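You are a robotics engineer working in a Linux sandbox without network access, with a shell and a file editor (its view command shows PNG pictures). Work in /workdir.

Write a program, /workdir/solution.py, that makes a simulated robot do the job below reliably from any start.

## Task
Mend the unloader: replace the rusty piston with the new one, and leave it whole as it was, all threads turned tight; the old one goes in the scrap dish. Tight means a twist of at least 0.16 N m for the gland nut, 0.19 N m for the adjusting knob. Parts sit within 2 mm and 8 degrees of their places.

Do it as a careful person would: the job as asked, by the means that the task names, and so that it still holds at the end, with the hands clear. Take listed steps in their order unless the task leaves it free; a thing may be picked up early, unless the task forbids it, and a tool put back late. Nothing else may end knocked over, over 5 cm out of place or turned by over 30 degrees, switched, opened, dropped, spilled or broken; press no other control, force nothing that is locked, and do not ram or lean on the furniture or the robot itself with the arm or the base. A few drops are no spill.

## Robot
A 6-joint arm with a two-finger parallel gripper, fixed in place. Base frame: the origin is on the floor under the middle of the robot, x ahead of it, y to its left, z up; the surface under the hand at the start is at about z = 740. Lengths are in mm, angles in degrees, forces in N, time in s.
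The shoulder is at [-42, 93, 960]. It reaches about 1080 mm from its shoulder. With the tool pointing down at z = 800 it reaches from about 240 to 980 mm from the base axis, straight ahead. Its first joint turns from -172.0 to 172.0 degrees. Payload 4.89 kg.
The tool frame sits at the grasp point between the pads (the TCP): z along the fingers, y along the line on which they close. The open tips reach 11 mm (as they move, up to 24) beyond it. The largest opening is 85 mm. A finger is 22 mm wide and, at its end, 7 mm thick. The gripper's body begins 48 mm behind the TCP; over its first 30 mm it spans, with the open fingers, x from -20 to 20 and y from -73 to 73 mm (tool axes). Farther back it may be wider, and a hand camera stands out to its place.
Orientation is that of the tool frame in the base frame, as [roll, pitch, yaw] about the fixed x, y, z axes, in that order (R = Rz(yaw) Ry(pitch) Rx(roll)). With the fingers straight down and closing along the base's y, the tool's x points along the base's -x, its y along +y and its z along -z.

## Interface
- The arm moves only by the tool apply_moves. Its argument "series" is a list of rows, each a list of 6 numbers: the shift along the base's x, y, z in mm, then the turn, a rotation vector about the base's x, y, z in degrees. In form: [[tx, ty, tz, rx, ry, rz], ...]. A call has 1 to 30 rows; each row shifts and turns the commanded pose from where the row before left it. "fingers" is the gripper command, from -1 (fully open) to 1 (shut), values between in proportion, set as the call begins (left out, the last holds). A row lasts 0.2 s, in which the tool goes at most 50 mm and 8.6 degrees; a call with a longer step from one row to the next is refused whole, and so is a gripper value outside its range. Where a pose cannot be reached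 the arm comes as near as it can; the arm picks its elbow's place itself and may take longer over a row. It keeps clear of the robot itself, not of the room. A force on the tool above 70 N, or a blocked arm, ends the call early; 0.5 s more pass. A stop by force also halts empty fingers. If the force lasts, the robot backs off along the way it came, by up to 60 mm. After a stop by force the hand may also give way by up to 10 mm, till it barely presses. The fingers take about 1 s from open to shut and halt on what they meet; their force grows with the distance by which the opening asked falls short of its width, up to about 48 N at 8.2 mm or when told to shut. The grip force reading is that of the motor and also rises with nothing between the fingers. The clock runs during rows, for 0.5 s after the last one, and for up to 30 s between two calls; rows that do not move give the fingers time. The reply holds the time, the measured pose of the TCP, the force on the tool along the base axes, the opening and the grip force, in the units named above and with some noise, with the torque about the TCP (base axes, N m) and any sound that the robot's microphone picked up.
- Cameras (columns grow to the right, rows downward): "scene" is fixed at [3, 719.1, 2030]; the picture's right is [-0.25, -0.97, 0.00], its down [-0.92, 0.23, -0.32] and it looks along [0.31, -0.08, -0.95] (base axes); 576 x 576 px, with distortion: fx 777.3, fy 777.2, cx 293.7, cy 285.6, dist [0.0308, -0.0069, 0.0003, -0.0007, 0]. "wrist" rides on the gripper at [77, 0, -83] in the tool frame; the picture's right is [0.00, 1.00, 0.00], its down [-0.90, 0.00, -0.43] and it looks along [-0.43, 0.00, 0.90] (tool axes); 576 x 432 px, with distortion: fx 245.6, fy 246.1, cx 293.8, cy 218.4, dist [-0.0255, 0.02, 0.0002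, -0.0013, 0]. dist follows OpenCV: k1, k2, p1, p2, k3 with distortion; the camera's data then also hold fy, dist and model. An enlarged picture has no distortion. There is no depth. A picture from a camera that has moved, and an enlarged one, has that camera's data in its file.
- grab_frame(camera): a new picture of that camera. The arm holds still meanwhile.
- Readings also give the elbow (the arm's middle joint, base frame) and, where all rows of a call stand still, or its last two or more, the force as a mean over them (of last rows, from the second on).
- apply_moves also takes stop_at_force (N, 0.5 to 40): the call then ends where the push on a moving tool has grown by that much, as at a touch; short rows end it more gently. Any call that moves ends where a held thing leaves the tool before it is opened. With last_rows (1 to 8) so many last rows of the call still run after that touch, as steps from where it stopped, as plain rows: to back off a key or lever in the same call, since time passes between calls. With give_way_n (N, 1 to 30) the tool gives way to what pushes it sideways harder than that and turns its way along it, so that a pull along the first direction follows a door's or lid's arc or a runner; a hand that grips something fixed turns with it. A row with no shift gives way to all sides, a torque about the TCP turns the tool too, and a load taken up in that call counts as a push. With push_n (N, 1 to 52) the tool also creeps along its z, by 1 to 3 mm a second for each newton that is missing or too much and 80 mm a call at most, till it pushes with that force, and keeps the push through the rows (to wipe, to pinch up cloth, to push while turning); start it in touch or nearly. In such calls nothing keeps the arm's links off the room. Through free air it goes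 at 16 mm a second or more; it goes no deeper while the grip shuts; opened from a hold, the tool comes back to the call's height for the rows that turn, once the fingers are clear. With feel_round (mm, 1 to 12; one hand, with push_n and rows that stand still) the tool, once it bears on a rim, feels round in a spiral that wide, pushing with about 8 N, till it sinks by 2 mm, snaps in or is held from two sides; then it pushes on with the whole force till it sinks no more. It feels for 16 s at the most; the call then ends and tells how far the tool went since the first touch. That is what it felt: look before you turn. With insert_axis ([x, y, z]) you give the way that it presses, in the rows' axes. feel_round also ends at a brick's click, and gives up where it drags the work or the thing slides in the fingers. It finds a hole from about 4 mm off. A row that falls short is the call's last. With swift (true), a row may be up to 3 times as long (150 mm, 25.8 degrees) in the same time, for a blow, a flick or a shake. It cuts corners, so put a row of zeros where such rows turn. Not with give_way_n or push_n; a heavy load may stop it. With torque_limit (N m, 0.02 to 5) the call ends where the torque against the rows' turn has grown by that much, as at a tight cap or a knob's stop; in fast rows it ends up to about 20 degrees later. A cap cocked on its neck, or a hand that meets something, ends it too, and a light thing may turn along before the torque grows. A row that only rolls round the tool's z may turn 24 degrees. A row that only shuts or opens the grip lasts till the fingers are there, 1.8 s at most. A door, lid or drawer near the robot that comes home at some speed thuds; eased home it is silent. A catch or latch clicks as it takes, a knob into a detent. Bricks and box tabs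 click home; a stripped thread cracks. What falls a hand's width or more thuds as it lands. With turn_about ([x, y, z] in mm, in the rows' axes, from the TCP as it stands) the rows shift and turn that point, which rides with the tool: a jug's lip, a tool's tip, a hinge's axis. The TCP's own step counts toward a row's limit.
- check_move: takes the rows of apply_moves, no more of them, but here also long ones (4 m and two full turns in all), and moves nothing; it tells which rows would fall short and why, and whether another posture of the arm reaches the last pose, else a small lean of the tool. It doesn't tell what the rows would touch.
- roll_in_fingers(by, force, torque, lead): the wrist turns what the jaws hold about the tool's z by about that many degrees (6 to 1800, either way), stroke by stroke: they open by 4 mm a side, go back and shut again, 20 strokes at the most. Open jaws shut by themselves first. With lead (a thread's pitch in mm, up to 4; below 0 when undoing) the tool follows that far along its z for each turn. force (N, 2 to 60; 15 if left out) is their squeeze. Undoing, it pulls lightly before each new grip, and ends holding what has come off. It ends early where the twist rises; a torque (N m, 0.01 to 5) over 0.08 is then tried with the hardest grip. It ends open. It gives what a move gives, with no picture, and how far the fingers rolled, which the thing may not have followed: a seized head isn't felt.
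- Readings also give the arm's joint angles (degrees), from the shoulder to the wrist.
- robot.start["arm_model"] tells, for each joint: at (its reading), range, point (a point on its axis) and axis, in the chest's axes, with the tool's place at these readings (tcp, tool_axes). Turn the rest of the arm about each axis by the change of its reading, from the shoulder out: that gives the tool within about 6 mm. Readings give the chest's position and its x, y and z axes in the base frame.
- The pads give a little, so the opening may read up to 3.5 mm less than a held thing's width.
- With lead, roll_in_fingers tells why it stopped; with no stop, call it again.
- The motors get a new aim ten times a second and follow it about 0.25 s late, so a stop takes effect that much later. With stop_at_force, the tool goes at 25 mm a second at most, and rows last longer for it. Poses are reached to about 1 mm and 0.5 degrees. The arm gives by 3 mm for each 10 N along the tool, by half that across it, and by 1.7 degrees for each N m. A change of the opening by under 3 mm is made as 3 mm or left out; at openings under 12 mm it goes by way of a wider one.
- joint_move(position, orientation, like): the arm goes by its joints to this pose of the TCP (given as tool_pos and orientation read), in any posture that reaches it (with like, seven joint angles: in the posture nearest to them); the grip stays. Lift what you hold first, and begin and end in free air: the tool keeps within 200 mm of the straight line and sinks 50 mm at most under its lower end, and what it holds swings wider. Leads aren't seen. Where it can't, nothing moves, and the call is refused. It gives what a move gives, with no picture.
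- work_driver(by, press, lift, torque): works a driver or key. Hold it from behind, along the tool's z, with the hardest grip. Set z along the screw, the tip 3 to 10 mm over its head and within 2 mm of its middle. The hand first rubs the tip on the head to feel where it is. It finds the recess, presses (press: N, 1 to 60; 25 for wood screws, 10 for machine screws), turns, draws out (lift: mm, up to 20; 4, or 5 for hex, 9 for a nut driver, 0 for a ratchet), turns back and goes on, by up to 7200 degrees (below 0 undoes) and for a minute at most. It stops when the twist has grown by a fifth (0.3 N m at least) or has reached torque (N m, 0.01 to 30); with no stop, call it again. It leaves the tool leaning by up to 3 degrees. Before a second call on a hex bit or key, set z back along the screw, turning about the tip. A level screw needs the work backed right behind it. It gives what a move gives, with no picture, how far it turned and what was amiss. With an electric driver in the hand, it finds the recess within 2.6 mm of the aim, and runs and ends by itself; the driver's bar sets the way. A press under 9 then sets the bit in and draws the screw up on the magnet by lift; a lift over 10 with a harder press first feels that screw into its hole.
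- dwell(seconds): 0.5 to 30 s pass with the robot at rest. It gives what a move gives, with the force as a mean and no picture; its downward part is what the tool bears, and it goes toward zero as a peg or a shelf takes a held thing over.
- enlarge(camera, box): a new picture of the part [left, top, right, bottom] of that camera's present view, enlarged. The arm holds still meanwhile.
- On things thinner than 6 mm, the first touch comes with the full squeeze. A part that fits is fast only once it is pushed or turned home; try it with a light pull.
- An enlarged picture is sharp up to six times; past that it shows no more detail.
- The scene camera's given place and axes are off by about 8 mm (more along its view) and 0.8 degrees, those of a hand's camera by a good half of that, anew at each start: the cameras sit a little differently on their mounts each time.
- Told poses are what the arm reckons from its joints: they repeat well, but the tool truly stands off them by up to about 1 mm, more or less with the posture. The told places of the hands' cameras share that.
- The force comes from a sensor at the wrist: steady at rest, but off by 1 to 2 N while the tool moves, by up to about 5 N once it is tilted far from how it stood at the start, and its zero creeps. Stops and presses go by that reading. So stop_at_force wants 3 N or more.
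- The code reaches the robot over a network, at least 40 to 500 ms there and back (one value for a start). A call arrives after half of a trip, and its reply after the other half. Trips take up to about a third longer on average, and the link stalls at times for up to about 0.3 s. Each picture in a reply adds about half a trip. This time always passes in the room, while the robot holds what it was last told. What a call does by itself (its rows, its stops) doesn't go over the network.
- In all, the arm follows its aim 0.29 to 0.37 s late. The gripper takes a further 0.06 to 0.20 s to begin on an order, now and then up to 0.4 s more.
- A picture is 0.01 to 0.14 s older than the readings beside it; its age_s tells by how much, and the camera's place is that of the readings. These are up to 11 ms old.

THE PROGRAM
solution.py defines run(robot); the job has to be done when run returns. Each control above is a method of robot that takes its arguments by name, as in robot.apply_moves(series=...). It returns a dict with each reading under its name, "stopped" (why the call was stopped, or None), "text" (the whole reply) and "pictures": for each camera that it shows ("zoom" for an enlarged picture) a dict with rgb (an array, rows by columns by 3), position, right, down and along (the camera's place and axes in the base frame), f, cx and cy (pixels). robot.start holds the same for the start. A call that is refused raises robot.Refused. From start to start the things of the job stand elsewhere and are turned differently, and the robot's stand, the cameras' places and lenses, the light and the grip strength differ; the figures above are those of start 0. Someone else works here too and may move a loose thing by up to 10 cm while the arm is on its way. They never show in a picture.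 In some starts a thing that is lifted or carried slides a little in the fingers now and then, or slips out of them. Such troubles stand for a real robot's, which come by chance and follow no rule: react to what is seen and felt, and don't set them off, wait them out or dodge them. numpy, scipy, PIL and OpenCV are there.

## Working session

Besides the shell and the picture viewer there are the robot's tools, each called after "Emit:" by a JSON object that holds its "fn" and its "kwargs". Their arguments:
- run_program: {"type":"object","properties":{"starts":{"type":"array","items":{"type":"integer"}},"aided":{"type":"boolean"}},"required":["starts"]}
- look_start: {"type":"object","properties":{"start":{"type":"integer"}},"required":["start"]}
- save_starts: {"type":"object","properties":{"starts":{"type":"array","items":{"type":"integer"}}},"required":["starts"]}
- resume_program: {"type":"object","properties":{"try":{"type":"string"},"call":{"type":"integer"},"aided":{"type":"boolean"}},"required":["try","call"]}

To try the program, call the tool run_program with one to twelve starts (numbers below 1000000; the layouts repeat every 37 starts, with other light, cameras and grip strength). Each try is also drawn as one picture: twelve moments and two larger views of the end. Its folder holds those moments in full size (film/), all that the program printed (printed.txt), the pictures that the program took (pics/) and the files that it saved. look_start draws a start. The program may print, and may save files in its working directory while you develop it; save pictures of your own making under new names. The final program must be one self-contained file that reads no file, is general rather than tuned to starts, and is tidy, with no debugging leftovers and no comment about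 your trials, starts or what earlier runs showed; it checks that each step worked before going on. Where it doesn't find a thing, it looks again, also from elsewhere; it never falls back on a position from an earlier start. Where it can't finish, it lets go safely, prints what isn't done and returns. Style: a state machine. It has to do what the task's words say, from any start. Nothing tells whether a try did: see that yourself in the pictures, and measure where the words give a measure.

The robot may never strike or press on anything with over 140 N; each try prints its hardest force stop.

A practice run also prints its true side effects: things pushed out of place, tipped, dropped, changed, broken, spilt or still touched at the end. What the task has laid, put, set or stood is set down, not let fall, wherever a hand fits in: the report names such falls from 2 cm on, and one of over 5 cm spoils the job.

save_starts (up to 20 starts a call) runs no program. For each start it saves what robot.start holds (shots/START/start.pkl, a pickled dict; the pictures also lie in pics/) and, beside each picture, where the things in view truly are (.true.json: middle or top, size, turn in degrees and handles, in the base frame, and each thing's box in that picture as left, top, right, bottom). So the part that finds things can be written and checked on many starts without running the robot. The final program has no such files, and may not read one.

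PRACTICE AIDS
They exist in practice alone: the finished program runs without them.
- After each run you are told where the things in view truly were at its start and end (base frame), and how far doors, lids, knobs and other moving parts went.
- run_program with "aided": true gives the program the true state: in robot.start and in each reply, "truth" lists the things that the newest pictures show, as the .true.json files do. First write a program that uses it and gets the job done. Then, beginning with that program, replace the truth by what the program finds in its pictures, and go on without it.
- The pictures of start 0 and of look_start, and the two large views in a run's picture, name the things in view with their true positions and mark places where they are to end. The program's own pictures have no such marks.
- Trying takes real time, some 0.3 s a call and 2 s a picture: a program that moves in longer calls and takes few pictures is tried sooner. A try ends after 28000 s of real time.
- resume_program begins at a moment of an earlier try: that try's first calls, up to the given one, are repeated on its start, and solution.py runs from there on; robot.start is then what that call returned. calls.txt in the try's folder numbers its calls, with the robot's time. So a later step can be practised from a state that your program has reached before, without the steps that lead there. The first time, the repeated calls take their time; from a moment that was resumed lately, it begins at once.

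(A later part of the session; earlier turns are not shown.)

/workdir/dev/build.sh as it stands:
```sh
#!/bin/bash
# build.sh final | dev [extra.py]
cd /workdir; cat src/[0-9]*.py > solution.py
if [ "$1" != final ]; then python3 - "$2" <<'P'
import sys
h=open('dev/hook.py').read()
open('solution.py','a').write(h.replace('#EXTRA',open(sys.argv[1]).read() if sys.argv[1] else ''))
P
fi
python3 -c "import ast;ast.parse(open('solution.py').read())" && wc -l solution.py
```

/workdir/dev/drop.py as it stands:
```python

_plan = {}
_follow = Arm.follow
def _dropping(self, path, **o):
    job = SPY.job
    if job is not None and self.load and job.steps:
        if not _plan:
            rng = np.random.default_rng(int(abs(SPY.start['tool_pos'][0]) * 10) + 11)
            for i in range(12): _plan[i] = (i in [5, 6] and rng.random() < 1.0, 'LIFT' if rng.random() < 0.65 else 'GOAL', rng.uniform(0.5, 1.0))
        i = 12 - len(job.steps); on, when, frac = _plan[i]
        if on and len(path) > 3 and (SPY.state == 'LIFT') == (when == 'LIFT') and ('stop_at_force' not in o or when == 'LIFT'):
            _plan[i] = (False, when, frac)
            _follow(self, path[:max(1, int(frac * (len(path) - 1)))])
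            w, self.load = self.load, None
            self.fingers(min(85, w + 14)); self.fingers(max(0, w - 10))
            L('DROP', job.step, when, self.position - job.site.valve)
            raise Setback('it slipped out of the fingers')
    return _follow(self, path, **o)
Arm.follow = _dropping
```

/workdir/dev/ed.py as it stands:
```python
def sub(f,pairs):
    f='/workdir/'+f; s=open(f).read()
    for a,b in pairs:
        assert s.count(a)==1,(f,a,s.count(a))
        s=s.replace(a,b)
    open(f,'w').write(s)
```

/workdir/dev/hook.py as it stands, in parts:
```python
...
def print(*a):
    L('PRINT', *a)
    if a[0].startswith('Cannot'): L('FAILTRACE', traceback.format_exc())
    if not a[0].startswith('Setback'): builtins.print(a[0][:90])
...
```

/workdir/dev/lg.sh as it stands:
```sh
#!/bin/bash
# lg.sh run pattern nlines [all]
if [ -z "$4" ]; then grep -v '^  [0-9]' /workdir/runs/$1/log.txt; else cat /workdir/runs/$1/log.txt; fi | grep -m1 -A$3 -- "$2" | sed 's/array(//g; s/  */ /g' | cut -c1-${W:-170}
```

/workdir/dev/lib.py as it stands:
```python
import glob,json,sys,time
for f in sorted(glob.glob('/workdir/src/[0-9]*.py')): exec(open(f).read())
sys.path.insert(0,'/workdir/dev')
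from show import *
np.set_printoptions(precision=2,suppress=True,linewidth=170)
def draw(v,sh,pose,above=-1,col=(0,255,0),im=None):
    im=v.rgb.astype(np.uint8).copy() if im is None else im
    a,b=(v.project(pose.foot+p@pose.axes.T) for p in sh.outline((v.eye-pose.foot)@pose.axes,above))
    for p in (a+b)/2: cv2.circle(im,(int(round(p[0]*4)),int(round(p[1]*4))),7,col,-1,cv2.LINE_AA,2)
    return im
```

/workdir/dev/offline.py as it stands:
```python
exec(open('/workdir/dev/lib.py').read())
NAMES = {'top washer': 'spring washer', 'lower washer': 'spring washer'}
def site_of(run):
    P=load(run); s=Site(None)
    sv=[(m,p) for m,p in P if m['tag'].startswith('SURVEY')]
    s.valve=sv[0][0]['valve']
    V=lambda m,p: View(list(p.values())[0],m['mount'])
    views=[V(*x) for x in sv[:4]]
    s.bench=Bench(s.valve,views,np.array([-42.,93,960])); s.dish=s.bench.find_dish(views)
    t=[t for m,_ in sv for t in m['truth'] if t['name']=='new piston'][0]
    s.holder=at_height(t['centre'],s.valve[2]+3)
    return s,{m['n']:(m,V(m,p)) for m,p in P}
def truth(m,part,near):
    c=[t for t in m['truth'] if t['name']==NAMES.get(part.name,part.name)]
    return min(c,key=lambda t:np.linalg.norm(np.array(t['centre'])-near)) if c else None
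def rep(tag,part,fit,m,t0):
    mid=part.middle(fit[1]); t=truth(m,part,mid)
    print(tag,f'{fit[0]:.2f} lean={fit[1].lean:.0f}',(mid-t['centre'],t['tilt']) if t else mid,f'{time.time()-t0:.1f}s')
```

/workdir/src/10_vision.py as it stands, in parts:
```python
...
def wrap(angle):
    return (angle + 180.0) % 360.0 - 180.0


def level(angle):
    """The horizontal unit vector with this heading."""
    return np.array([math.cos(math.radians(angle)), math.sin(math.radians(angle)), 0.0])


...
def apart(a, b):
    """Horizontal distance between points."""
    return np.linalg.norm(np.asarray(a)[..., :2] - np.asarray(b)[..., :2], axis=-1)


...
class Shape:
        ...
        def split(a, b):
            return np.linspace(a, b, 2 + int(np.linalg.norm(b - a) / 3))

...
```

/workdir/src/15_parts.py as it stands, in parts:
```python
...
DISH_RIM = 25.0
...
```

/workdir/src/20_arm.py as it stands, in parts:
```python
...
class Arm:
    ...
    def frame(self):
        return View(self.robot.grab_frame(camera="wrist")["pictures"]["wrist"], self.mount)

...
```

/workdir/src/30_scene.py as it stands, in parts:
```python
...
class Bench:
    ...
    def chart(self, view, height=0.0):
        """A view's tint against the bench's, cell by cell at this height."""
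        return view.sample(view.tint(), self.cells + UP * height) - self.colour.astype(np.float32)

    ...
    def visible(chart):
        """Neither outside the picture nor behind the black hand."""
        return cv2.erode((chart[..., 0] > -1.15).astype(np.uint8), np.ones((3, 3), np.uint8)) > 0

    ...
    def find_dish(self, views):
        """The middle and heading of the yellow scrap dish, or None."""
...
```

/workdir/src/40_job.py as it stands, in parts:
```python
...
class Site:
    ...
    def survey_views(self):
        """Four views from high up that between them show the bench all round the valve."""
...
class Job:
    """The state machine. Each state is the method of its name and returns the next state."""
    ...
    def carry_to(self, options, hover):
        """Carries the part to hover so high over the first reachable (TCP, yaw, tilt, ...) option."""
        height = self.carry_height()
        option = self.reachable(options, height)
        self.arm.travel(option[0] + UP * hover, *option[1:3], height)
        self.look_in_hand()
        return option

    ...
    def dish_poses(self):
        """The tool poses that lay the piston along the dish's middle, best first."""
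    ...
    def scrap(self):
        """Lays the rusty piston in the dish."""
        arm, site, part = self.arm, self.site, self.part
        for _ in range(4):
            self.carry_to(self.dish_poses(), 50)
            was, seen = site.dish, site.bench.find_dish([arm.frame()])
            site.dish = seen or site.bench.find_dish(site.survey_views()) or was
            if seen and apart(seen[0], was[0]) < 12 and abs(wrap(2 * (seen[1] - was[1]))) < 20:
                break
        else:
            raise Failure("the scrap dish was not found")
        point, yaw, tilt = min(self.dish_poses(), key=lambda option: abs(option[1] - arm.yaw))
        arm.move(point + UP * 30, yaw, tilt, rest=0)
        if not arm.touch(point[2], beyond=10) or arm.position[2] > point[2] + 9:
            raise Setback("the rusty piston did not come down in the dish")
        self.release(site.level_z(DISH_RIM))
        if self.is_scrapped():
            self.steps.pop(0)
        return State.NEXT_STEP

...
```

```bash
cd /workdir && W=170 bash dev/lg.sh 036_start116 "DROP scrap" 50 | grep -v "^REST\|^LEAN\|^ *File\|^    "; cat > /tmp/d.py <<'E'
exec(open('/workdir/dev/offline.py').read())
s,P=site_of('036_start116')
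ns=[n for n in P if P[n][0]['tag'].startswith('SCRAP') and P[n][1].dist.any()]
print(ns)
ims=[]
for n in ns[:1]:
    m,v=P[n]; ch=s.bench.chart(v,0.75*DISH_RIM); k=np.unravel_index(apart(s.bench.cells,s.dish[0]).argmin(),ch.shape[:2])
    y=np.where(s.bench.visible(ch),np.where(ch[...,2]<-0.3,255,90),0).astype(np.uint8)[k[0]-60:k[0]+60,k[1]-60:k[1]+60]
    ims+=[v.rgb.astype(np.uint8),np.dstack([cv2.resize(y,(432,432),interpolation=0)]*3)]
from PIL import Image
Image.fromarray(np.hstack(ims)).save('/tmp/np.png')
E
python3 /tmp/d.py
```

```text
DROP scrap the rusty piston GOAL [-105. 68.2 205.6]
PRINT Setback in SCRAP: it slipped out of the fingers.
== SEARCH scrap the rusty piston n=246 t=468.5
SEE 254 rusty piston True 0.48 mid=[ 500.9 -492.7 786.8] lean=0 err=[-0.1 -0.7 -0.2] tilt=0
== PICK scrap the rusty piston n=254 t=483.0
PLAN [ 510.5 -493.3 823.9] yaw-home=44 tilt=55.0 (9, 31.0, 77, np.float64(873.4722376759788))
SEE 259 rusty piston True 0.35 mid=[ 500.3 -492.5 787.7] lean=0 err=[-0.7 -0.5 0.7] tilt=0
== LIFT scrap the rusty piston n=262 t=530.5
HELD 264 rusty piston moved [0. 0. 0.] mid=[ 499.4 -492.4 907.8] lean=0 err=[-1.6 -0.4 -0.2] tilt=0
== SCRAP scrap the rusty piston n=264 t=536.4
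PLAN [ 417.5 -487.2 783.5] yaw-home=93 tilt=-20.0 ()
HELD 268 rusty piston moved [0. 0. 0.] mid=[ 443.3 -466.5 815.1] lean=75 err=[-0.7 -0.5 -0.9] tilt=75
DISH ([ 429.9, -477.5, 740.2]), 39) [([442.0, -467.0, 744.0], -142.0)]
PLAN [ 454.2 -457.8 783.5] yaw-home=-92 tilt=-20.0 ()
HELD 273 rusty piston moved [0. 0. 0.] mid=[ 429.1 -479. 814.4] lean=75 err=[ 0.1 0. -0.6] tilt=75
DISH ([ 443.9, -465.5, 740.2]), 39) [([442.0, -467.0, 744.0], -142.0)]
PLAN [ 419.5 -485.2 783.5] yaw-home=92 tilt=-20.0 ()
HELD 278 rusty piston moved [0. 0. 3.2] mid=[ 445.3 -464.6 817.6] lean=75 err=[-0.7 -0.6 3.6] tilt=72
DISH ([ 429.9, -477.5, 740.2]), 39) [([442.0, -467.0, 744.0], -142.0)]
PLAN [ 454.2 -457.8 780.3] yaw-home=-92 tilt=-20.0 ()
HELD 283 rusty piston moved [0. 0. 0.] mid=[ 428.9 -478.8 814.5] lean=75 err=[-0.1 0.2 3.5] tilt=72
DISH ([ 443.9, -465.5, 740.2]), 39) [([442.0, -467.0, 744.0], -142.0)]
PRINT Cannot go on: the scrap dish was not found.
FAILTRACE Traceback (most recent call last):
 state = getattr(self, state.name.lower())()
 return f(self)
 raise Failure("the scrap dish was not found")
<run_path>.Failure: the scrap dish was not found

== WITHDRAW scrap the rusty piston n=284 t=584.5
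PRINT Not done: scrap the rusty piston; fit the new piston; fit the gland nut; fit the lower washer; fit the valve spring; fit the top washer; fit the adjusting knob.
[269, 274, 279, 284]
```

View /tmp/np.png

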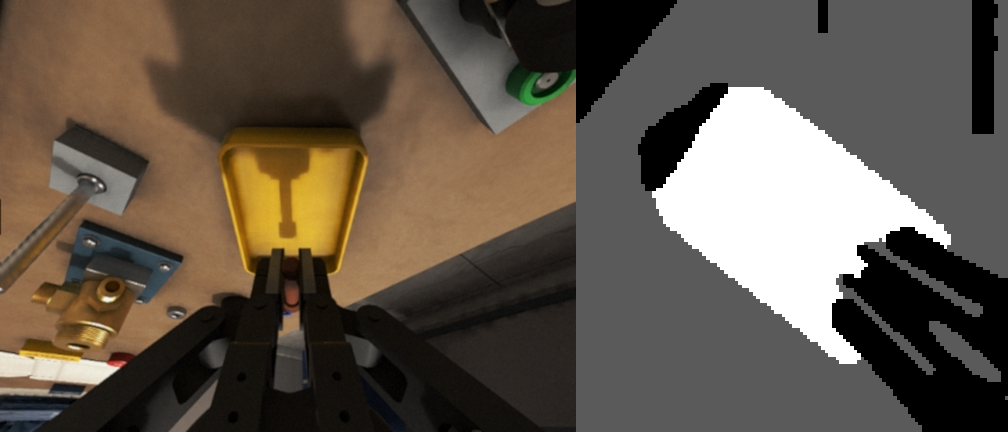

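```bash
cd /workdir && python3 - <<'E'
import glob,re,numpy as np
out={'SURVEY':[],'SCRAP':[]}
for f in glob.glob('runs/03[2-6]*/log.txt'):
    st=''
    for l in open(f):
        if l.startswith('=='): st=l.split()[1]
        if l.startswith('DISH') and st in out:
            n=[float(x) for x in re.findall(r'-?\d+\.?\d*',l)]
            if 'None' in l: out[st].append((99,99)); continue
            if len(n)>=8: out[st].append((np.hypot(n[0]-n[4],n[1]-n[5]),abs((2*(n[3]-n[7])+180)%360-180)/2))
for k,v in out.items(): a=np.array(v); print(k,len(a),np.percentile(a[:,0],[50,75,90,95,100]).round(1),np.percentile(a[:,1],[50,90,100]))
exec(open('dev/ed.py').read())
sub('src/40_job.py',[
('''        """Lays the rusty piston in the dish."""
        arm, site, part = self.arm, self.site, self.part
        for _ in range(4):
            self.carry_to(self.dish_poses(), 50)
            was, seen = site.dish, site.bench.find_dish([arm.frame()])
            site.dish = seen or site.bench.find_dish(site.survey_views()) or was
            if seen and apart(seen[0], was[0]) < 12 and abs(wrap(2 * (seen[1] - was[1]))) < 20:
                break
''','''        """Lays the rusty piston in the dish. The slanting look from close by only tells whether the dish has moved;
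        its place comes from above."""
        arm, site = self.arm, self.site
        for leeway in (13, 25, 30, 40):
            self.carry_to(self.dish_poses(), 50)
            (middle, angle), seen = site.dish, site.bench.find_dish([arm.frame()])
            if seen and apart(seen[0], middle) < leeway and abs(wrap(2 * (seen[1] - angle))) < 20:
                break
            site.dish = site.bench.find_dish(site.survey_views()) or seen or site.dish
'''),
])
E
cat > dev/dish.py <<'E'
_once = []
_scrap = Job.scrap
def _s(self):
    if not _once:
        _once.append(1); m, a = self.site.dish; self.site.dish = (m + level(a + 70) * 35, a)
    return _scrap(self)
Job.scrap = _s
E
cat dev/dish.py dev/drop.py > /tmp/both.py; bash dev/build.sh dev /tmp/both.py; awk 'length>120' src/*.py | wc -l
```

```text
SURVEY 36 [1.2 1.4 2.2 2.6 3.3] [1. 2. 3.]
SCRAP 41 [ 3.1  3.9  4.5  4.7 16. ] [1. 2. 3.]
1827 solution.py
0
```

Emit:
{"fn": "run_program", "kwargs": {"starts": [116,44], "aided": true}}

```text
start 116: the program ran to its end; ended at 1257 s after 590 calls; force stops 0; side effects: none; picture: runs/037_start116/film.png
truly, at the start (base frame, mm): new piston middle [495.0, -595.0, 790.0], turned 180.0 degrees; adjusting knob middle [630.0, -555.0, 853.0], turned 180.0 degrees; scrap top [442.0, -467.0, 744.0], turned -142.0 degrees; swivel castor middle [286.0, -489.0, 790.0], turned -180.0 degrees; quick coupler middle [197.0, -489.0, 775.0], turned -180.0 degrees; height spacer middle [243.0, -489.0, 764.0], turned -180.0 degrees; green nozzle middle [289.0, -441.0, 757.0], turned -180.0 degrees; yellow nozzle middle [243.0, -441.0, 757.0], turned -180.0 degrees; quick coupler middle [151.0, -489.0, 775.0], turned 180.0 degrees; jet strainer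 middle [197.0, -441.0, 756.0], turned 180.0 degrees; jet strainer middle [151.0, -441.0, 756.0], turned 180.0 degrees; scrap dish middle [442.0, -467.0, 752.0], turned -142.0 degrees; spray bar middle [95.0, -622.0, 777.0], turned -180.0 degrees; broom leaflet middle [95.0, -804.0, 873.0], turned 180.0 degrees; valve leaflet middle [579.0, -770.0, 873.0], turned 170.0 degrees
truly, at the end (base frame, mm): adjusting knob middle [630.0, -555.0, 853.0], turned -53.0 degrees; rusty piston middle [441.0, -467.0, 750.0], turned -47.0 degrees; scrap top [443.0, -471.0, 744.0], turned -145.0 degrees; swivel castor middle [286.0, -489.0, 790.0], turned -180.0 degrees; scrap dish middle [443.0, -471.0, 752.0], turned -145.0 degrees; green nozzle middle [289.0, -441.0, 757.0], turned -180.0 degrees; height spacer middle [243.0, -489.0, 764.0], turned -180.0 degrees; yellow nozzle middle [243.0, -441.0, 757.0], turned -180.0 degrees; quick coupler middle [197.0, -489.0, 775.0], turned -180.0 degrees; jet strainer middle [197.0, -441.0, 756.0], turned 180.0 degrees; quick coupler middle [151.0, -489.0, 775.0], turned 180.0 degrees; valve leaflet middle [579.0, -770.0, 873.0], turned 170.0 degrees
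truly, parts that move: service kit box right front ear turns from 90 (shut) to 0 (open) degrees: -0 at the start, -0 to -0 on the way, -0 at the end; service kit box right side turns from 90 (shut) to 0 (open) degrees: 0 at the start, 0 to 0 on the way, 0 at the end; service kit box right lid wing turns from 90 (shut) to 0 (open) degrees: 0 at the start, 0 to 0 on the way, 0 at the end; service kit box front wall turns from 90 (shut) to 0 (open) degrees: -0 at the start, -0 to -0 on the way, -0 at the end; service kit box wall top turns from 90 (shut) to 0 (open) degrees: -0 at the start, -0 to -0 on the way, -0 at the end; service kit box inner wall turns from 90 (shut) to 0 (open) degrees: 0 at the start, 0 to 0 on the way, 0 at the end
The unloader is mended.

start 44: the program ran to its end; ended at 1175 s after 553 calls; force stops 0; side effects: none; picture: runs/037_start44/film.png
truly, at the start (base frame, mm): new piston middle [495.0, 645.0, 790.0], turned -90.0 degrees; adjusting knob middle [455.0, 780.0, 853.0], turned -90.0 degrees; scrap top [294.0, 760.0, 744.0], turned -90.0 degrees
truly, at the end (base frame, mm): adjusting knob middle [455.0, 780.0, 853.0], turned 166.0 degrees; rusty piston middle [295.0, 759.0, 750.0], turned -164.0 degrees; scrap top [294.0, 760.0, 744.0], turned -90.0 degrees; swivel castor middle [389.0, 436.0, 790.0], turned -90.0 degrees; green nozzle middle [341.0, 439.0, 757.0], turned -90.0 degrees; yellow nozzle middle [341.0, 393.0, 757.0], turned -90.0 degrees; scrap dish middle [294.0, 760.0, 752.0], turned -90.0 degrees; height spacer middle [389.0, 393.0, 764.0], turned -90.0 degrees; jet strainer middle [341.0, 347.0, 756.0], turned -90.0 degrees; quick coupler middle [389.0, 347.0, 775.0], turned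 -90.0 degrees; quick coupler middle [389.0, 301.0, 775.0], turned -90.0 degrees
The unloader is mended.
```

```bash
cd /workdir; for s in 116 44; do grep "^DISH\|^DROP\|^PRINT" runs/037_start$s/log.txt | cut -c1-100; echo; done; bash dev/build.sh final; grep -n "print(\|open(\|truth\|pickle\|TODO" solution.py | cut -c1-140; python3 - <<'E'
import ast,re
s=open('/workdir/solution.py').read(); t=ast.parse(s)
names=set()
for n in ast.walk(t):
    if isinstance(n,(ast.FunctionDef,ast.ClassDef)): names.add(n.name)
    if isinstance(n,ast.Name) and isinstance(n.ctx,ast.Store): names.add(n.id)
    if isinstance(n,ast.Attribute) and isinstance(n.ctx,ast.Store): names.add(n.attr)
    if isinstance(n,(ast.Import,ast.ImportFrom)): names|={(a.asname or a.name) for a in n.names}
print('used once:',[k for k in sorted(names) if len(re.findall(r'\b'+k+r'\b',s))<2])
for f in ast.walk(t):
    if isinstance(f,ast.FunctionDef):
        st={n.id for n in ast.walk(f) if isinstance(n,ast.Name) and isinstance(n.ctx,ast.Store)}|{a.arg for a in f.args.args}
        ld={n.id for n in ast.walk(f) if isinstance(n,ast.Name) and isinstance(n.ctx,ast.Load)}
        u=st-ld-{'_','self'}
        if u: print(f.name,u)
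E
```

```text
DISH (array([ 441.9, -469.5,  740.1]), 39) [([442.0, -467.0, 744.0], -142.0)]
DROP scrap the rusty piston GOAL [-108.4   87.2  205.9]
PRINT Setback in SCRAP: it slipped out of the fingers.
DISH (array([ 439.9, -467.5,  740.1]), 39) [([442.0, -466.0, 744.0], -141.0)]
DISH (array([ 439.9, -473.5,  740.1]), 36) [([443.0, -471.0, 744.0], -145.0)]
DROP fit the new piston GOAL [-53.8 -19.5 191.8]
PRINT Setback in FIT: it slipped out of the fingers.
DISH (array([ 441.9, -471.5,  740.1]), 36) [([443.0, -471.0, 744.0], -145.0)]
PRINT The unloader is mended.

DISH (array([294.7, 760.3, 740.1]), 93) [([294.0, 760.0, 744.0], -90.0)]
DROP scrap the rusty piston LIFT [ -3.3  -7.8 200.5]
PRINT Setback in LIFT: it slipped out of the fingers.
DISH (array([294.7, 764.3, 740.1]), 87) [([294.0, 760.0, 744.0], -90.0)]
DISH (array([294.7, 760.3, 740.1]), 93) [([294.0, 760.0, 744.0], -90.0)]
DISH (array([292.7, 762.3, 740.1]), 90) [([294.0, 760.0, 744.0], -90.0)]
DROP fit the new piston LIFT [  40.1 -135.8  189.6]
PRINT Setback in LIFT: it slipped out of the fingers.
DISH (array([294.7, 760.3, 740.1]), 93) [([294.0, 760.0, 744.0], -90.0)]
PRINT The unloader is mended.

1733 solution.py
1188:                print(f"Cannot go on: {failure}.")
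1190:        print("Not done: " + "; ".join(map(str, self.steps)) + "." if self.steps else "The unloader is mended.")
1194:        print(f"Setback in {state.name}: {setback}.")
used once: ['__str__', 'find_valve', 'inspect', 'lift', 'next_step', 'park', 'pick', 'tighten', 'unscrew', 'withdraw']
```

Emit:
{"fn": "run_program", "kwargs": {"starts": [20,21,22,23,24,25,26,27,28,29]}}

```text
start 20: the program ran to its end; ended at 1152 s after 506 calls; force stops 0; side effects: none; picture: runs/038_start20/film.png
truly, at the start (base frame, mm): new piston middle [595.0, -545.0, 790.0], turned 180.0 degrees; adjusting knob middle [730.0, -505.0, 853.0], turned 180.0 degrees; scrap top [581.0, -389.0, 744.0], turned 172.0 degrees
truly, at the end (base frame, mm): adjusting knob middle [730.0, -505.0, 853.0], turned 76.0 degrees; rusty piston middle [581.0, -391.0, 750.0], turned -96.0 degrees; scrap top [581.0, -389.0, 744.0], turned 172.0 degrees; swivel castor middle [386.0, -439.0, 790.0], turned -180.0 degrees; scrap dish middle [581.0, -389.0, 752.0], turned 172.0 degrees; green nozzle middle [389.0, -391.0, 757.0], turned -180.0 degrees; yellow nozzle middle [343.0, -391.0, 757.0], turned -180.0 degrees; height spacer middle [343.0, -439.0, 764.0], turned -180.0 degrees; quick coupler middle [297.0, -439.0, 775.0], turned -180.0 degrees; jet strainer middle [297.0, -391.0, 756.0], turned 180.0 degrees; quick coupler middle [251.0, -439.0, 775.0], turned 180.0 degrees
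truly, parts that move: service kit box right front ear turns from 90 (shut) to 0 (open) degrees: -0 at the start, -0 to -0 on the way, -0 at the end; service kit box right side turns from 90 (shut) to 0 (open) degrees: 0 at the start, 0 to 0 on the way, 0 at the end; service kit box right back ear turns from 90 (shut) to 0 (open) degrees: 0 at the start, 0 to 0 on the way, 0 at the end
The unloader is mended.

start 21: the program ran to its end; ended at 1201 s after 513 calls; force stops 0; side effects: none; picture: runs/038_start21/film.png
truly, at the start (base frame, mm): new piston middle [495.0, 645.0, 790.0], turned -90.0 degrees; adjusting knob middle [455.0, 780.0, 853.0], turned -90.0 degrees; scrap top [307.0, 598.0, 744.0], turned -70.0 degrees; green nozzle middle [341.0, 439.0, 757.0], turned -90.0 degrees; yellow nozzle middle [341.0, 393.0, 757.0], turned -90.0 degrees; scrap dish middle [307.0, 598.0, 752.0], turned -70.0 degrees; swivel castor middle [389.0, 436.0, 790.0], turned -90.0 degrees; jet strainer middle [341.0, 347.0, 756.0], turned -90.0 degrees; height spacer middle [389.0, 393.0, 764.0], turned -90.0 degrees; quick coupler middle [389.0, 347.0, 775.0], turned -90.0 degrees
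truly, at the end (base frame, mm): adjusting knob middle [455.0, 780.0, 853.0], turned 44.0 degrees; rusty piston middle [307.0, 598.0, 750.0], turned 25.0 degrees; scrap top [307.0, 598.0, 744.0], turned -70.0 degrees; swivel castor middle [389.0, 436.0, 790.0], turned -90.0 degrees; scrap dish middle [307.0, 598.0, 752.0], turned -70.0 degrees; green nozzle middle [341.0, 439.0, 757.0], turned -90.0 degrees; yellow nozzle middle [341.0, 393.0, 757.0], turned -90.0 degrees; height spacer middle [389.0, 393.0, 764.0], turned -90.0 degrees; quick coupler middle [389.0, 347.0, 775.0], turned -90.0 degrees; jet strainer middle [341.0, 347.0, 756.0], turned -90.0 degrees; quick coupler middle [389.0, 301.0, 775.0], turned -90.0 degrees
The unloader is mended.

start 22: the program ran to its end; ended at 1198 s after 512 calls; force stops 0; side effects: none; picture: runs/038_start22/film.png
truly, at the start (base frame, mm): new piston middle [545.0, -645.0, 790.0], turned 180.0 degrees; adjusting knob middle [680.0, -605.0, 853.0], turned 180.0 degrees; scrap top [622.0, -443.0, 744.0], turned 166.0 degrees; swivel castor middle [336.0, -539.0, 790.0], turned -180.0 degrees; quick coupler middle [247.0, -539.0, 775.0], turned -180.0 degrees; height spacer middle [293.0, -539.0, 764.0], turned -180.0 degrees; green nozzle middle [339.0, -491.0, 757.0], turned -180.0 degrees; yellow nozzle middle [293.0, -491.0, 757.0], turned -180.0 degrees; quick coupler middle [201.0, -539.0, 775.0], turned 180.0 degrees; jet strainer middle [247.0, -491.0, 756.0], turned 180.0 degrees; jet strainer middle [201.0, -491.0, 756.0], turned 180.0 degrees; spray bar middle [145.0, -672.0, 777.0], turned -180.0 degrees; scrap dish middle [622.0, -443.0, 752.0], turned 166.0 degrees;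 broom leaflet middle [145.0, -854.0, 873.0], turned 180.0 degrees
truly, at the end (base frame, mm): adjusting knob middle [680.0, -605.0, 853.0], turned -50.0 degrees; rusty piston middle [624.0, -440.0, 750.0], turned -96.0 degrees; scrap top [622.0, -443.0, 744.0], turned 166.0 degrees; scrap dish middle [622.0, -443.0, 752.0], turned 166.0 degrees; swivel castor middle [336.0, -539.0, 790.0], turned -180.0 degrees; green nozzle middle [339.0, -491.0, 757.0], turned -180.0 degrees; yellow nozzle middle [293.0, -491.0, 757.0], turned -180.0 degrees; height spacer middle [293.0, -539.0, 764.0], turned -180.0 degrees; jet strainer middle [247.0, -491.0, 756.0], turned 180.0 degrees; quick coupler middle [247.0, -539.0, 775.0], turned -180.0 degrees
The unloader is mended.

start 23: the program ran to its end; ended at 1090 s after 507 calls; force stops 0; side effects: none; picture: runs/038_start23/film.png
truly, at the start (base frame, mm): new piston middle [495.0, 645.0, 790.0], turned -90.0 degrees; adjusting knob middle [455.0, 780.0, 853.0], turned -90.0 degrees; scrap top [350.0, 613.0, 744.0], turned -52.0 degrees; scrap dish middle [350.0, 613.0, 752.0], turned -52.0 degrees; green nozzle middle [341.0, 439.0, 757.0], turned -90.0 degrees; swivel castor middle [389.0, 436.0, 790.0], turned -90.0 degrees; yellow nozzle middle [341.0, 393.0, 757.0], turned -90.0 degrees; height spacer middle [389.0, 393.0, 764.0], turned -90.0 degrees; jet strainer middle [341.0, 347.0, 756.0], turned -90.0 degrees; quick coupler middle [389.0, 347.0, 775.0], turned -90.0 degrees; jet strainer middle [341.0, 301.0, 756.0], turned -90.0 degrees; quick coupler middle [389.0, 301.0, 775.0], turned -90.0 degrees
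truly, at the end (base frame, mm): adjusting knob middle [455.0, 780.0, 853.0], turned 43.0 degrees; rusty piston middle [350.0, 613.0, 750.0], turned 43.0 degrees; scrap top [350.0, 613.0, 744.0], turned -52.0 degrees; swivel castor middle [389.0, 436.0, 790.0], turned -90.0 degrees; green nozzle middle [341.0, 439.0, 757.0], turned -90.0 degrees; scrap dish middle [350.0, 613.0, 752.0], turned -52.0 degrees; yellow nozzle middle [341.0, 393.0, 757.0], turned -90.0 degrees; height spacer middle [389.0, 393.0, 764.0], turned -90.0 degrees; quick coupler middle [389.0, 347.0, 775.0], turned -90.0 degrees; jet strainer middle [341.0, 347.0, 756.0], turned -90.0 degrees; quick coupler middle [389.0, 301.0, 775.0], turned -90.0 degrees
truly, parts that move: service kit box right front ear turns from 90 (shut) to 0 (open) degrees: -0 at the start, -0 to -0 on the way, -0 at the end; service kit box right side turns from 90 (shut) to 0 (open) degrees: 0 at the start, 0 to 0 on the way, 0 at the end; service kit box right back ear turns from 90 (shut) to 0 (open) degrees: 0 at the start, 0 to 0 on the way, 0 at the end
The unloader is mended.

start 24: the program ran to its end; ended at 1112 s after 504 calls; force stops 0; side effects: none; picture: runs/038_start24/film.png
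truly, at the start (base frame, mm): new piston middle [545.0, -645.0, 790.0], turned 180.0 degrees; adjusting knob middle [680.0, -605.0, 853.0], turned 180.0 degrees; scrap top [549.0, -530.0, 744.0], turned -82.0 degrees; quick coupler middle [201.0, -539.0, 775.0], turned 180.0 degrees; quick coupler middle [247.0, -539.0, 775.0], turned -180.0 degrees; jet strainer middle [201.0, -491.0, 756.0], turned 180.0 degrees; jet strainer middle [247.0, -491.0, 756.0], turned 180.0 degrees; swivel castor middle [336.0, -539.0, 790.0], turned -180.0 degrees; yellow nozzle middle [293.0, -491.0, 757.0], turned -180.0 degrees; height spacer middle [293.0, -539.0, 764.0], turned -180.0 degrees; spray bar middle [145.0, -672.0, 777.0], turned -180.0 degrees; green nozzle middle [339.0, -491.0, 757.0], turned -180.0 degrees; broom leaflet middle [145.0, -854.0, 873.0], turned 180.0 degrees
truly, at the end (base frame, mm): adjusting knob middle [680.0, -605.0, 853.0], turned -43.0 degrees; rusty piston middle [544.0, -528.0, 750.0], turned 14.0 degrees; scrap top [549.0, -530.0, 744.0], turned -82.0 degrees; swivel castor middle [336.0, -539.0, 790.0], turned -180.0 degrees; green nozzle middle [339.0, -491.0, 757.0], turned -180.0 degrees; scrap dish middle [549.0, -530.0, 752.0], turned -82.0 degrees; yellow nozzle middle [293.0, -491.0, 757.0], turned -180.0 degrees; height spacer middle [293.0, -539.0, 764.0], turned -180.0 degrees; quick coupler middle [247.0, -539.0, 775.0], turned -180.0 degrees; jet strainer middle [247.0, -491.0, 756.0], turned 180.0 degrees; quick coupler middle [201.0, -539.0, 775.0], turned 180.0 degrees; jet strainer middle [201.0, -491.0, 756.0], turned 180.0 degrees
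truly, parts that move: service kit box right front ear turns from 90 (shut) to 0 (open) degrees: -0 at the start, -0 to -0 on the way, -0 at the end; service kit box right side turns from 90 (shut) to 0 (open) degrees: 0 at the start, 0 to 0 on the way, 0 at the end
The unloader is mended.

start 25: the program ran to its end; ended at 1234 s after 555 calls; force stops 0; side effects: none; picture: runs/038_start25/film.png
truly, at the start (base frame, mm): new piston middle [595.0, -595.0, 790.0], turned 180.0 degrees; adjusting knob middle [730.0, -555.0, 853.0], turned 180.0 degrees; scrap top [586.0, -438.0, 744.0], turned -104.0 degrees; swivel castor middle [386.0, -489.0, 790.0], turned -180.0 degrees; quick coupler middle [297.0, -489.0, 775.0], turned -180.0 degrees; quick coupler middle [251.0, -489.0, 775.0], turned 180.0 degrees; yellow nozzle middle [343.0, -441.0, 757.0], turned -180.0 degrees; height spacer middle [343.0, -489.0, 764.0], turned -180.0 degrees; jet strainer middle [297.0, -441.0, 756.0], turned 180.0 degrees; green nozzle middle [389.0, -441.0, 757.0], turned -180.0 degrees; jet strainer middle [251.0, -441.0, 756.0], turned 180.0 degrees; spray bar middle [195.0, -622.0, 777.0], turned -180.0 degrees; scrap dish middle [586.0, -438.0, 752.0], turned -104.0 degrees
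truly, at the end (base frame, mm): adjusting knob middle [730.0, -555.0, 853.0], turned -46.0 degrees; rusty piston middle [586.0, -439.0, 750.0], turned 168.0 degrees; scrap top [586.0, -438.0, 744.0], turned -104.0 degrees; swivel castor middle [386.0, -489.0, 790.0], turned -180.0 degrees; scrap dish middle [586.0, -438.0, 752.0], turned -104.0 degrees; green nozzle middle [389.0, -441.0, 757.0], turned -180.0 degrees; yellow nozzle middle [343.0, -441.0, 757.0], turned -180.0 degrees; height spacer middle [343.0, -489.0, 764.0], turned -180.0 degrees; quick coupler middle [297.0, -489.0, 775.0], turned -180.0 degrees; jet strainer middle [297.0, -441.0, 756.0], turned 180.0 degrees; quick coupler middle [251.0, -489.0, 775.0], turned 180.0 degrees; jet strainer middle [251.0, -441.0, 756.0], turned 180.0 degrees
truly, parts that move: service kit box right front ear turns from 90 (shut) to 0 (open) degrees: -0 at the start, -0 to -0 on the way, -0 at the end; service kit box right side turns from 90 (shut) to 0 (open) degrees: 0 at the start, 0 to 0 on the way, 0 at the end; service kit box right back ear turns from 90 (shut) to 0 (open) degrees: 0 at the start, 0 to 0 on the way, 0 at the end; service kit box right lid wing turns from 90 (shut) to 0 (open) degrees: 0 at the start, 0 to 0 on the way, 0 at the end
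Setback in PICK: the gland nut is not where it was.
The unloader is mended.

start 26: the program ran to its end; ended at 1151 s after 503 calls; force stops 0; side effects: none; picture: runs/038_start26/film.png
truly, at the start (base frame, mm): new piston middle [545.0, -545.0, 790.0], turned 180.0 degrees; adjusting knob middle [680.0, -505.0, 853.0], turned 180.0 degrees; scrap top [564.0, -380.0, 744.0], turned 170.0 degrees; scrap dish middle [564.0, -380.0, 752.0], turned 170.0 degrees; green nozzle middle [339.0, -391.0, 757.0], turned -180.0 degrees; swivel castor middle [336.0, -439.0, 790.0], turned -180.0 degrees
truly, at the end (base frame, mm): adjusting knob middle [680.0, -505.0, 853.0], turned 76.0 degrees; rusty piston middle [564.0, -381.0, 750.0], turned -96.0 degrees; scrap top [564.0, -380.0, 744.0], turned 170.0 degrees; scrap dish middle [564.0, -380.0, 752.0], turned 170.0 degrees; swivel castor middle [336.0, -439.0, 790.0], turned -180.0 degrees; green nozzle middle [339.0, -391.0, 757.0], turned -180.0 degrees; yellow nozzle middle [293.0, -391.0, 757.0], turned -180.0 degrees; height spacer middle [293.0, -439.0, 764.0], turned -180.0 degrees; quick coupler middle [247.0, -439.0, 775.0], turned -180.0 degrees; jet strainer middle [247.0, -391.0, 756.0], turned 180.0 degrees; quick coupler middle [201.0, -439.0, 775.0], turned 180.0 degrees
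truly, parts that move: service kit box right front ear turns from 90 (shut) to 0 (open) degrees: -0 at the start, -0 to -0 on the way, -0 at the end; service kit box right side turns from 90 (shut) to 0 (open) degrees: 0 at the start, 0 to 0 on the way, 0 at the end; service kit box right lid wing turns from 90 (shut) to 0 (open) degrees: 0 at the start, 0 to 0 on the way, 0 at the end
The unloader is mended.

start 27: the program ran to its end; ended at 1148 s after 514 calls; force stops 0; side effects: none; picture: runs/038_start27/film.png
truly, at the start (base frame, mm): new piston middle [495.0, 595.0, 790.0], turned -90.0 degrees; adjusting knob middle [455.0, 730.0, 853.0], turned -90.0 degrees; scrap top [317.0, 550.0, 744.0], turned -100.0 degrees; swivel castor middle [389.0, 386.0, 790.0], turned -90.0 degrees; quick coupler middle [389.0, 297.0, 775.0], turned -90.0 degrees; height spacer middle [389.0, 343.0, 764.0], turned -90.0 degrees; green nozzle middle [341.0, 389.0, 757.0], turned -90.0 degrees; yellow nozzle middle [341.0, 343.0, 757.0], turned -90.0 degrees; quick coupler middle [389.0, 251.0, 775.0], turned -90.0 degrees; jet strainer middle [341.0, 297.0, 756.0], turned -90.0 degrees; jet strainer middle [341.0, 251.0, 756.0], turned -90.0 degrees; spray bar middle [522.0, 195.0, 777.0], turned -90.0 degrees; scrap dish middle [317.0, 550.0, 752.0], turned -100.0 degrees; broom leaflet middle [704.0, 195.0, 873.0], turned -90.0 degrees
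truly, at the end (base frame, mm): adjusting knob middle [455.0, 730.0, 853.0], turned 165.0 degrees; rusty piston middle [319.0, 549.0, 750.0], turned -5.0 degrees; scrap top [317.0, 550.0, 744.0], turned -100.0 degrees; scrap dish middle [317.0, 550.0, 752.0], turned -100.0 degrees; swivel castor middle [389.0, 386.0, 790.0], turned -90.0 degrees; green nozzle middle [341.0, 389.0, 757.0], turned -90.0 degrees; yellow nozzle middle [341.0, 343.0, 757.0], turned -90.0 degrees; height spacer middle [389.0, 343.0, 764.0], turned -90.0 degrees; quick coupler middle [389.0, 297.0, 775.0], turned -90.0 degrees; valve leaflet middle [681.0, 643.0, 873.0], turned -81.0 degrees
truly, parts that move: service kit box right side turns from 90 (shut) to 0 (open) degrees: 0 at the start, 0 to 0 on the way, 0 at the end; service kit box right back ear turns from 90 (shut) to 0 (open) degrees: 0 at the start, 0 to 0 on the way, 0 at the end
The unloader is mended.

start 28: the program ran to its end; ended at 1127 s after 544 calls; force stops 0; side effects: none; picture: runs/038_start28/film.png
truly, at the start (base frame, mm): new piston middle [495.0, 495.0, 790.0], turned -90.0 degrees; adjusting knob middle [455.0, 630.0, 853.0], turned -90.0 degrees; scrap top [365.0, 423.0, 744.0], turned -80.0 degrees; broom leaflet middle [704.0, 95.0, 873.0], turned -90.0 degrees; spray bar middle [522.0, 95.0, 777.0], turned -90.0 degrees; quick coupler middle [389.0, 151.0, 775.0], turned -90.0 degrees; quick coupler middle [389.0, 197.0, 775.0], turned -90.0 degrees; swivel castor middle [389.0, 286.0, 790.0], turned -90.0 degrees; height spacer middle [389.0, 243.0, 764.0], turned -90.0 degrees; jet strainer middle [341.0, 151.0, 756.0], turned -90.0 degrees; jet strainer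 middle [341.0, 197.0, 756.0], turned -90.0 degrees; yellow nozzle middle [341.0, 243.0, 757.0], turned -90.0 degrees; green nozzle middle [341.0, 289.0, 757.0], turned -90.0 degrees
truly, at the end (base frame, mm): adjusting knob middle [455.0, 630.0, 853.0], turned 164.0 degrees; rusty piston middle [365.0, 423.0, 750.0], turned 13.0 degrees; scrap top [365.0, 423.0, 744.0], turned -80.0 degrees; swivel castor middle [389.0, 286.0, 790.0], turned -90.0 degrees; scrap dish middle [365.0, 423.0, 752.0], turned -80.0 degrees; green nozzle middle [341.0, 289.0, 757.0], turned -90.0 degrees; height spacer middle [389.0, 243.0, 764.0], turned -90.0 degrees; yellow nozzle middle [341.0, 243.0, 757.0], turned -90.0 degrees; quick coupler middle [389.0, 197.0, 775.0], turned -90.0 degrees; jet strainer middle [341.0, 197.0, 756.0], turned -90.0 degrees; quick coupler middle [389.0, 151.0, 775.0], turned -90.0 degrees; jet strainer middle [341.0, 151.0, 756.0], turned -90.0 degrees
truly, parts that move: service kit box right front ear turns from 90 (shut) to 0 (open) degrees: -0 at the start, -0 to -0 on the way, -0 at the end; service kit box right side turns from 90 (shut) to 0 (open) degrees: 0 at the start, 0 to 0 on the way, 0 at the end; service kit box right back ear turns from 90 (shut) to 0 (open) degrees: 0 at the start, 0 to 0 on the way, 0 at the end; service kit box right lid wing turns from 90 (shut) to 0 (open) degrees: 0 at the start, 0 to 0 on the way, 0 at the end; service kit box wall top turns from 90 (shut) to 0 (open) degrees: -0 at the start, -0 to -0 on the way, -0 at the end; service kit box front wall turns from 90 (shut) to 0 (open) degrees: -0 at the start, -0 to -0 on the way, -0 at the end; service kit box inner wall turns from 90 (shut) to 0 (open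) degrees: 0 at the start, 0 to 0 on the way, 0 at the end
Setback in PICK: the gland nut is not where it was.
The unloader is mended.

start 29: the program ran to its end; ended at 1128 s after 507 calls; force stops 0; side effects: none; picture: runs/038_start29/film.png
truly, at the start (base frame, mm): new piston middle [545.0, -595.0, 790.0], turned 180.0 degrees; adjusting knob middle [680.0, -555.0, 853.0], turned 180.0 degrees; scrap top [599.0, -425.0, 744.0], turned -179.0 degrees; quick coupler middle [247.0, -489.0, 775.0], turned -180.0 degrees; quick coupler middle [201.0, -489.0, 775.0], turned 180.0 degrees; swivel castor middle [336.0, -489.0, 790.0], turned -180.0 degrees; spray bar middle [145.0, -622.0, 777.0], turned -180.0 degrees; height spacer middle [293.0, -489.0, 764.0], turned -180.0 degrees; broom leaflet middle [145.0, -804.0, 873.0], turned 180.0 degrees; jet strainer middle [247.0, -441.0, 756.0], turned 180.0 degrees; jet strainer middle [201.0, -441.0, 756.0], turned 180.0 degrees; yellow nozzle middle [293.0, -441.0, 757.0], turned -180.0 degrees; green nozzle middle [339.0, -441.0, 757.0], turned -180.0 degrees
truly, at the end (base frame, mm): adjusting knob middle [680.0, -555.0, 853.0], turned 73.0 degrees; rusty piston middle [599.0, -426.0, 750.0], turned -84.0 degrees; scrap top [599.0, -425.0, 744.0], turned -179.0 degrees; scrap dish middle [599.0, -425.0, 752.0], turned -179.0 degrees; swivel castor middle [336.0, -489.0, 790.0], turned -180.0 degrees; green nozzle middle [339.0, -441.0, 757.0], turned -180.0 degrees; yellow nozzle middle [293.0, -441.0, 757.0], turned -180.0 degrees; height spacer middle [293.0, -489.0, 764.0], turned -180.0 degrees; quick coupler middle [247.0, -489.0, 775.0], turned -180.0 degrees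; jet strainer middle [247.0, -441.0, 756.0], turned 180.0 degrees; quick coupler middle [201.0, -489.0, 775.0], turned 180.0 degrees
truly, parts that move: service kit box right front ear turns from 90 (shut) to 0 (open) degrees: -0 at the start, -0 to -0 on the way, -0 at the end; service kit box right side turns from 90 (shut) to 0 (open) degrees: 0 at the start, 0 to 0 on the way, 0 at the end; service kit box right back ear turns from 90 (shut) to 0 (open) degrees: 0 at the start, 0 to 0 on the way, 0 at the end; service kit box right lid wing turns from 90 (shut) to 0 (open) degrees: 0 at the start, 0 to 0 on the way, 0 at the end
The unloader is mended.
```

```bash
cd /workdir; ls runs/038_start20 runs/038_start20/film; tail -n +250 runs/038_start20/calls.txt | head -3 | cut -c1-260; grep -il "crack\|thud" runs/038*/calls.txt runs/038*/printed.txt; python3 - <<'E'
from PIL import Image
import glob
im=Image.open('runs/038_start20/film.png'); print(im.size)
for f in sorted(glob.glob('runs/038_start20/film/*'))[-3:]: print(f,Image.open(f).size)
E
```

```text
runs/038_start20:
calls.txt
film
film.png
pics
printed.txt
solution.py

runs/038_start20/film:
00_0s.png
01_35s.png
02_66s.png
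03_133s.png
04_191s.png
05_276s.png
06_347s.png
07_480s.png
08_694s.png
09_905s.png
10_1008s.png
11_1152s.png
250 528.4 s apply_moves
251 528.8 s enlarge
252 559.2 s check_move
(1280, 1000)
runs/038_start20/film/09_905s.png (640, 400)
runs/038_start20/film/10_1008s.png (640, 400)
runs/038_start20/film/11_1152s.png (640, 400)
```

```bash
cd /workdir && python3 - <<'E'
import json,glob,numpy as np,cv2
from PIL import Image
# per start: the last close look at the knob, the close look at the top washer's seat, and the last look at the dish
tiles=[]
for s in range(20,30):
    z=sorted(glob.glob(f'runs/038_start{s}/pics/*_zoom.png'))
    col=[cv2.resize(np.array(Image.open(f).convert('RGB'))[:,72:-72],(150,150),interpolation=cv2.INTER_AREA) for f in (z[-9],z[-4],z[-1])]
    cv2.putText(col[0],str(s),(3,16),0,0.6,(255,255,255),2)
    tiles.append(np.vstack(col))
Image.fromarray(np.hstack(tiles)).save('/tmp/end.png')
E
```

```text
(no output)
```

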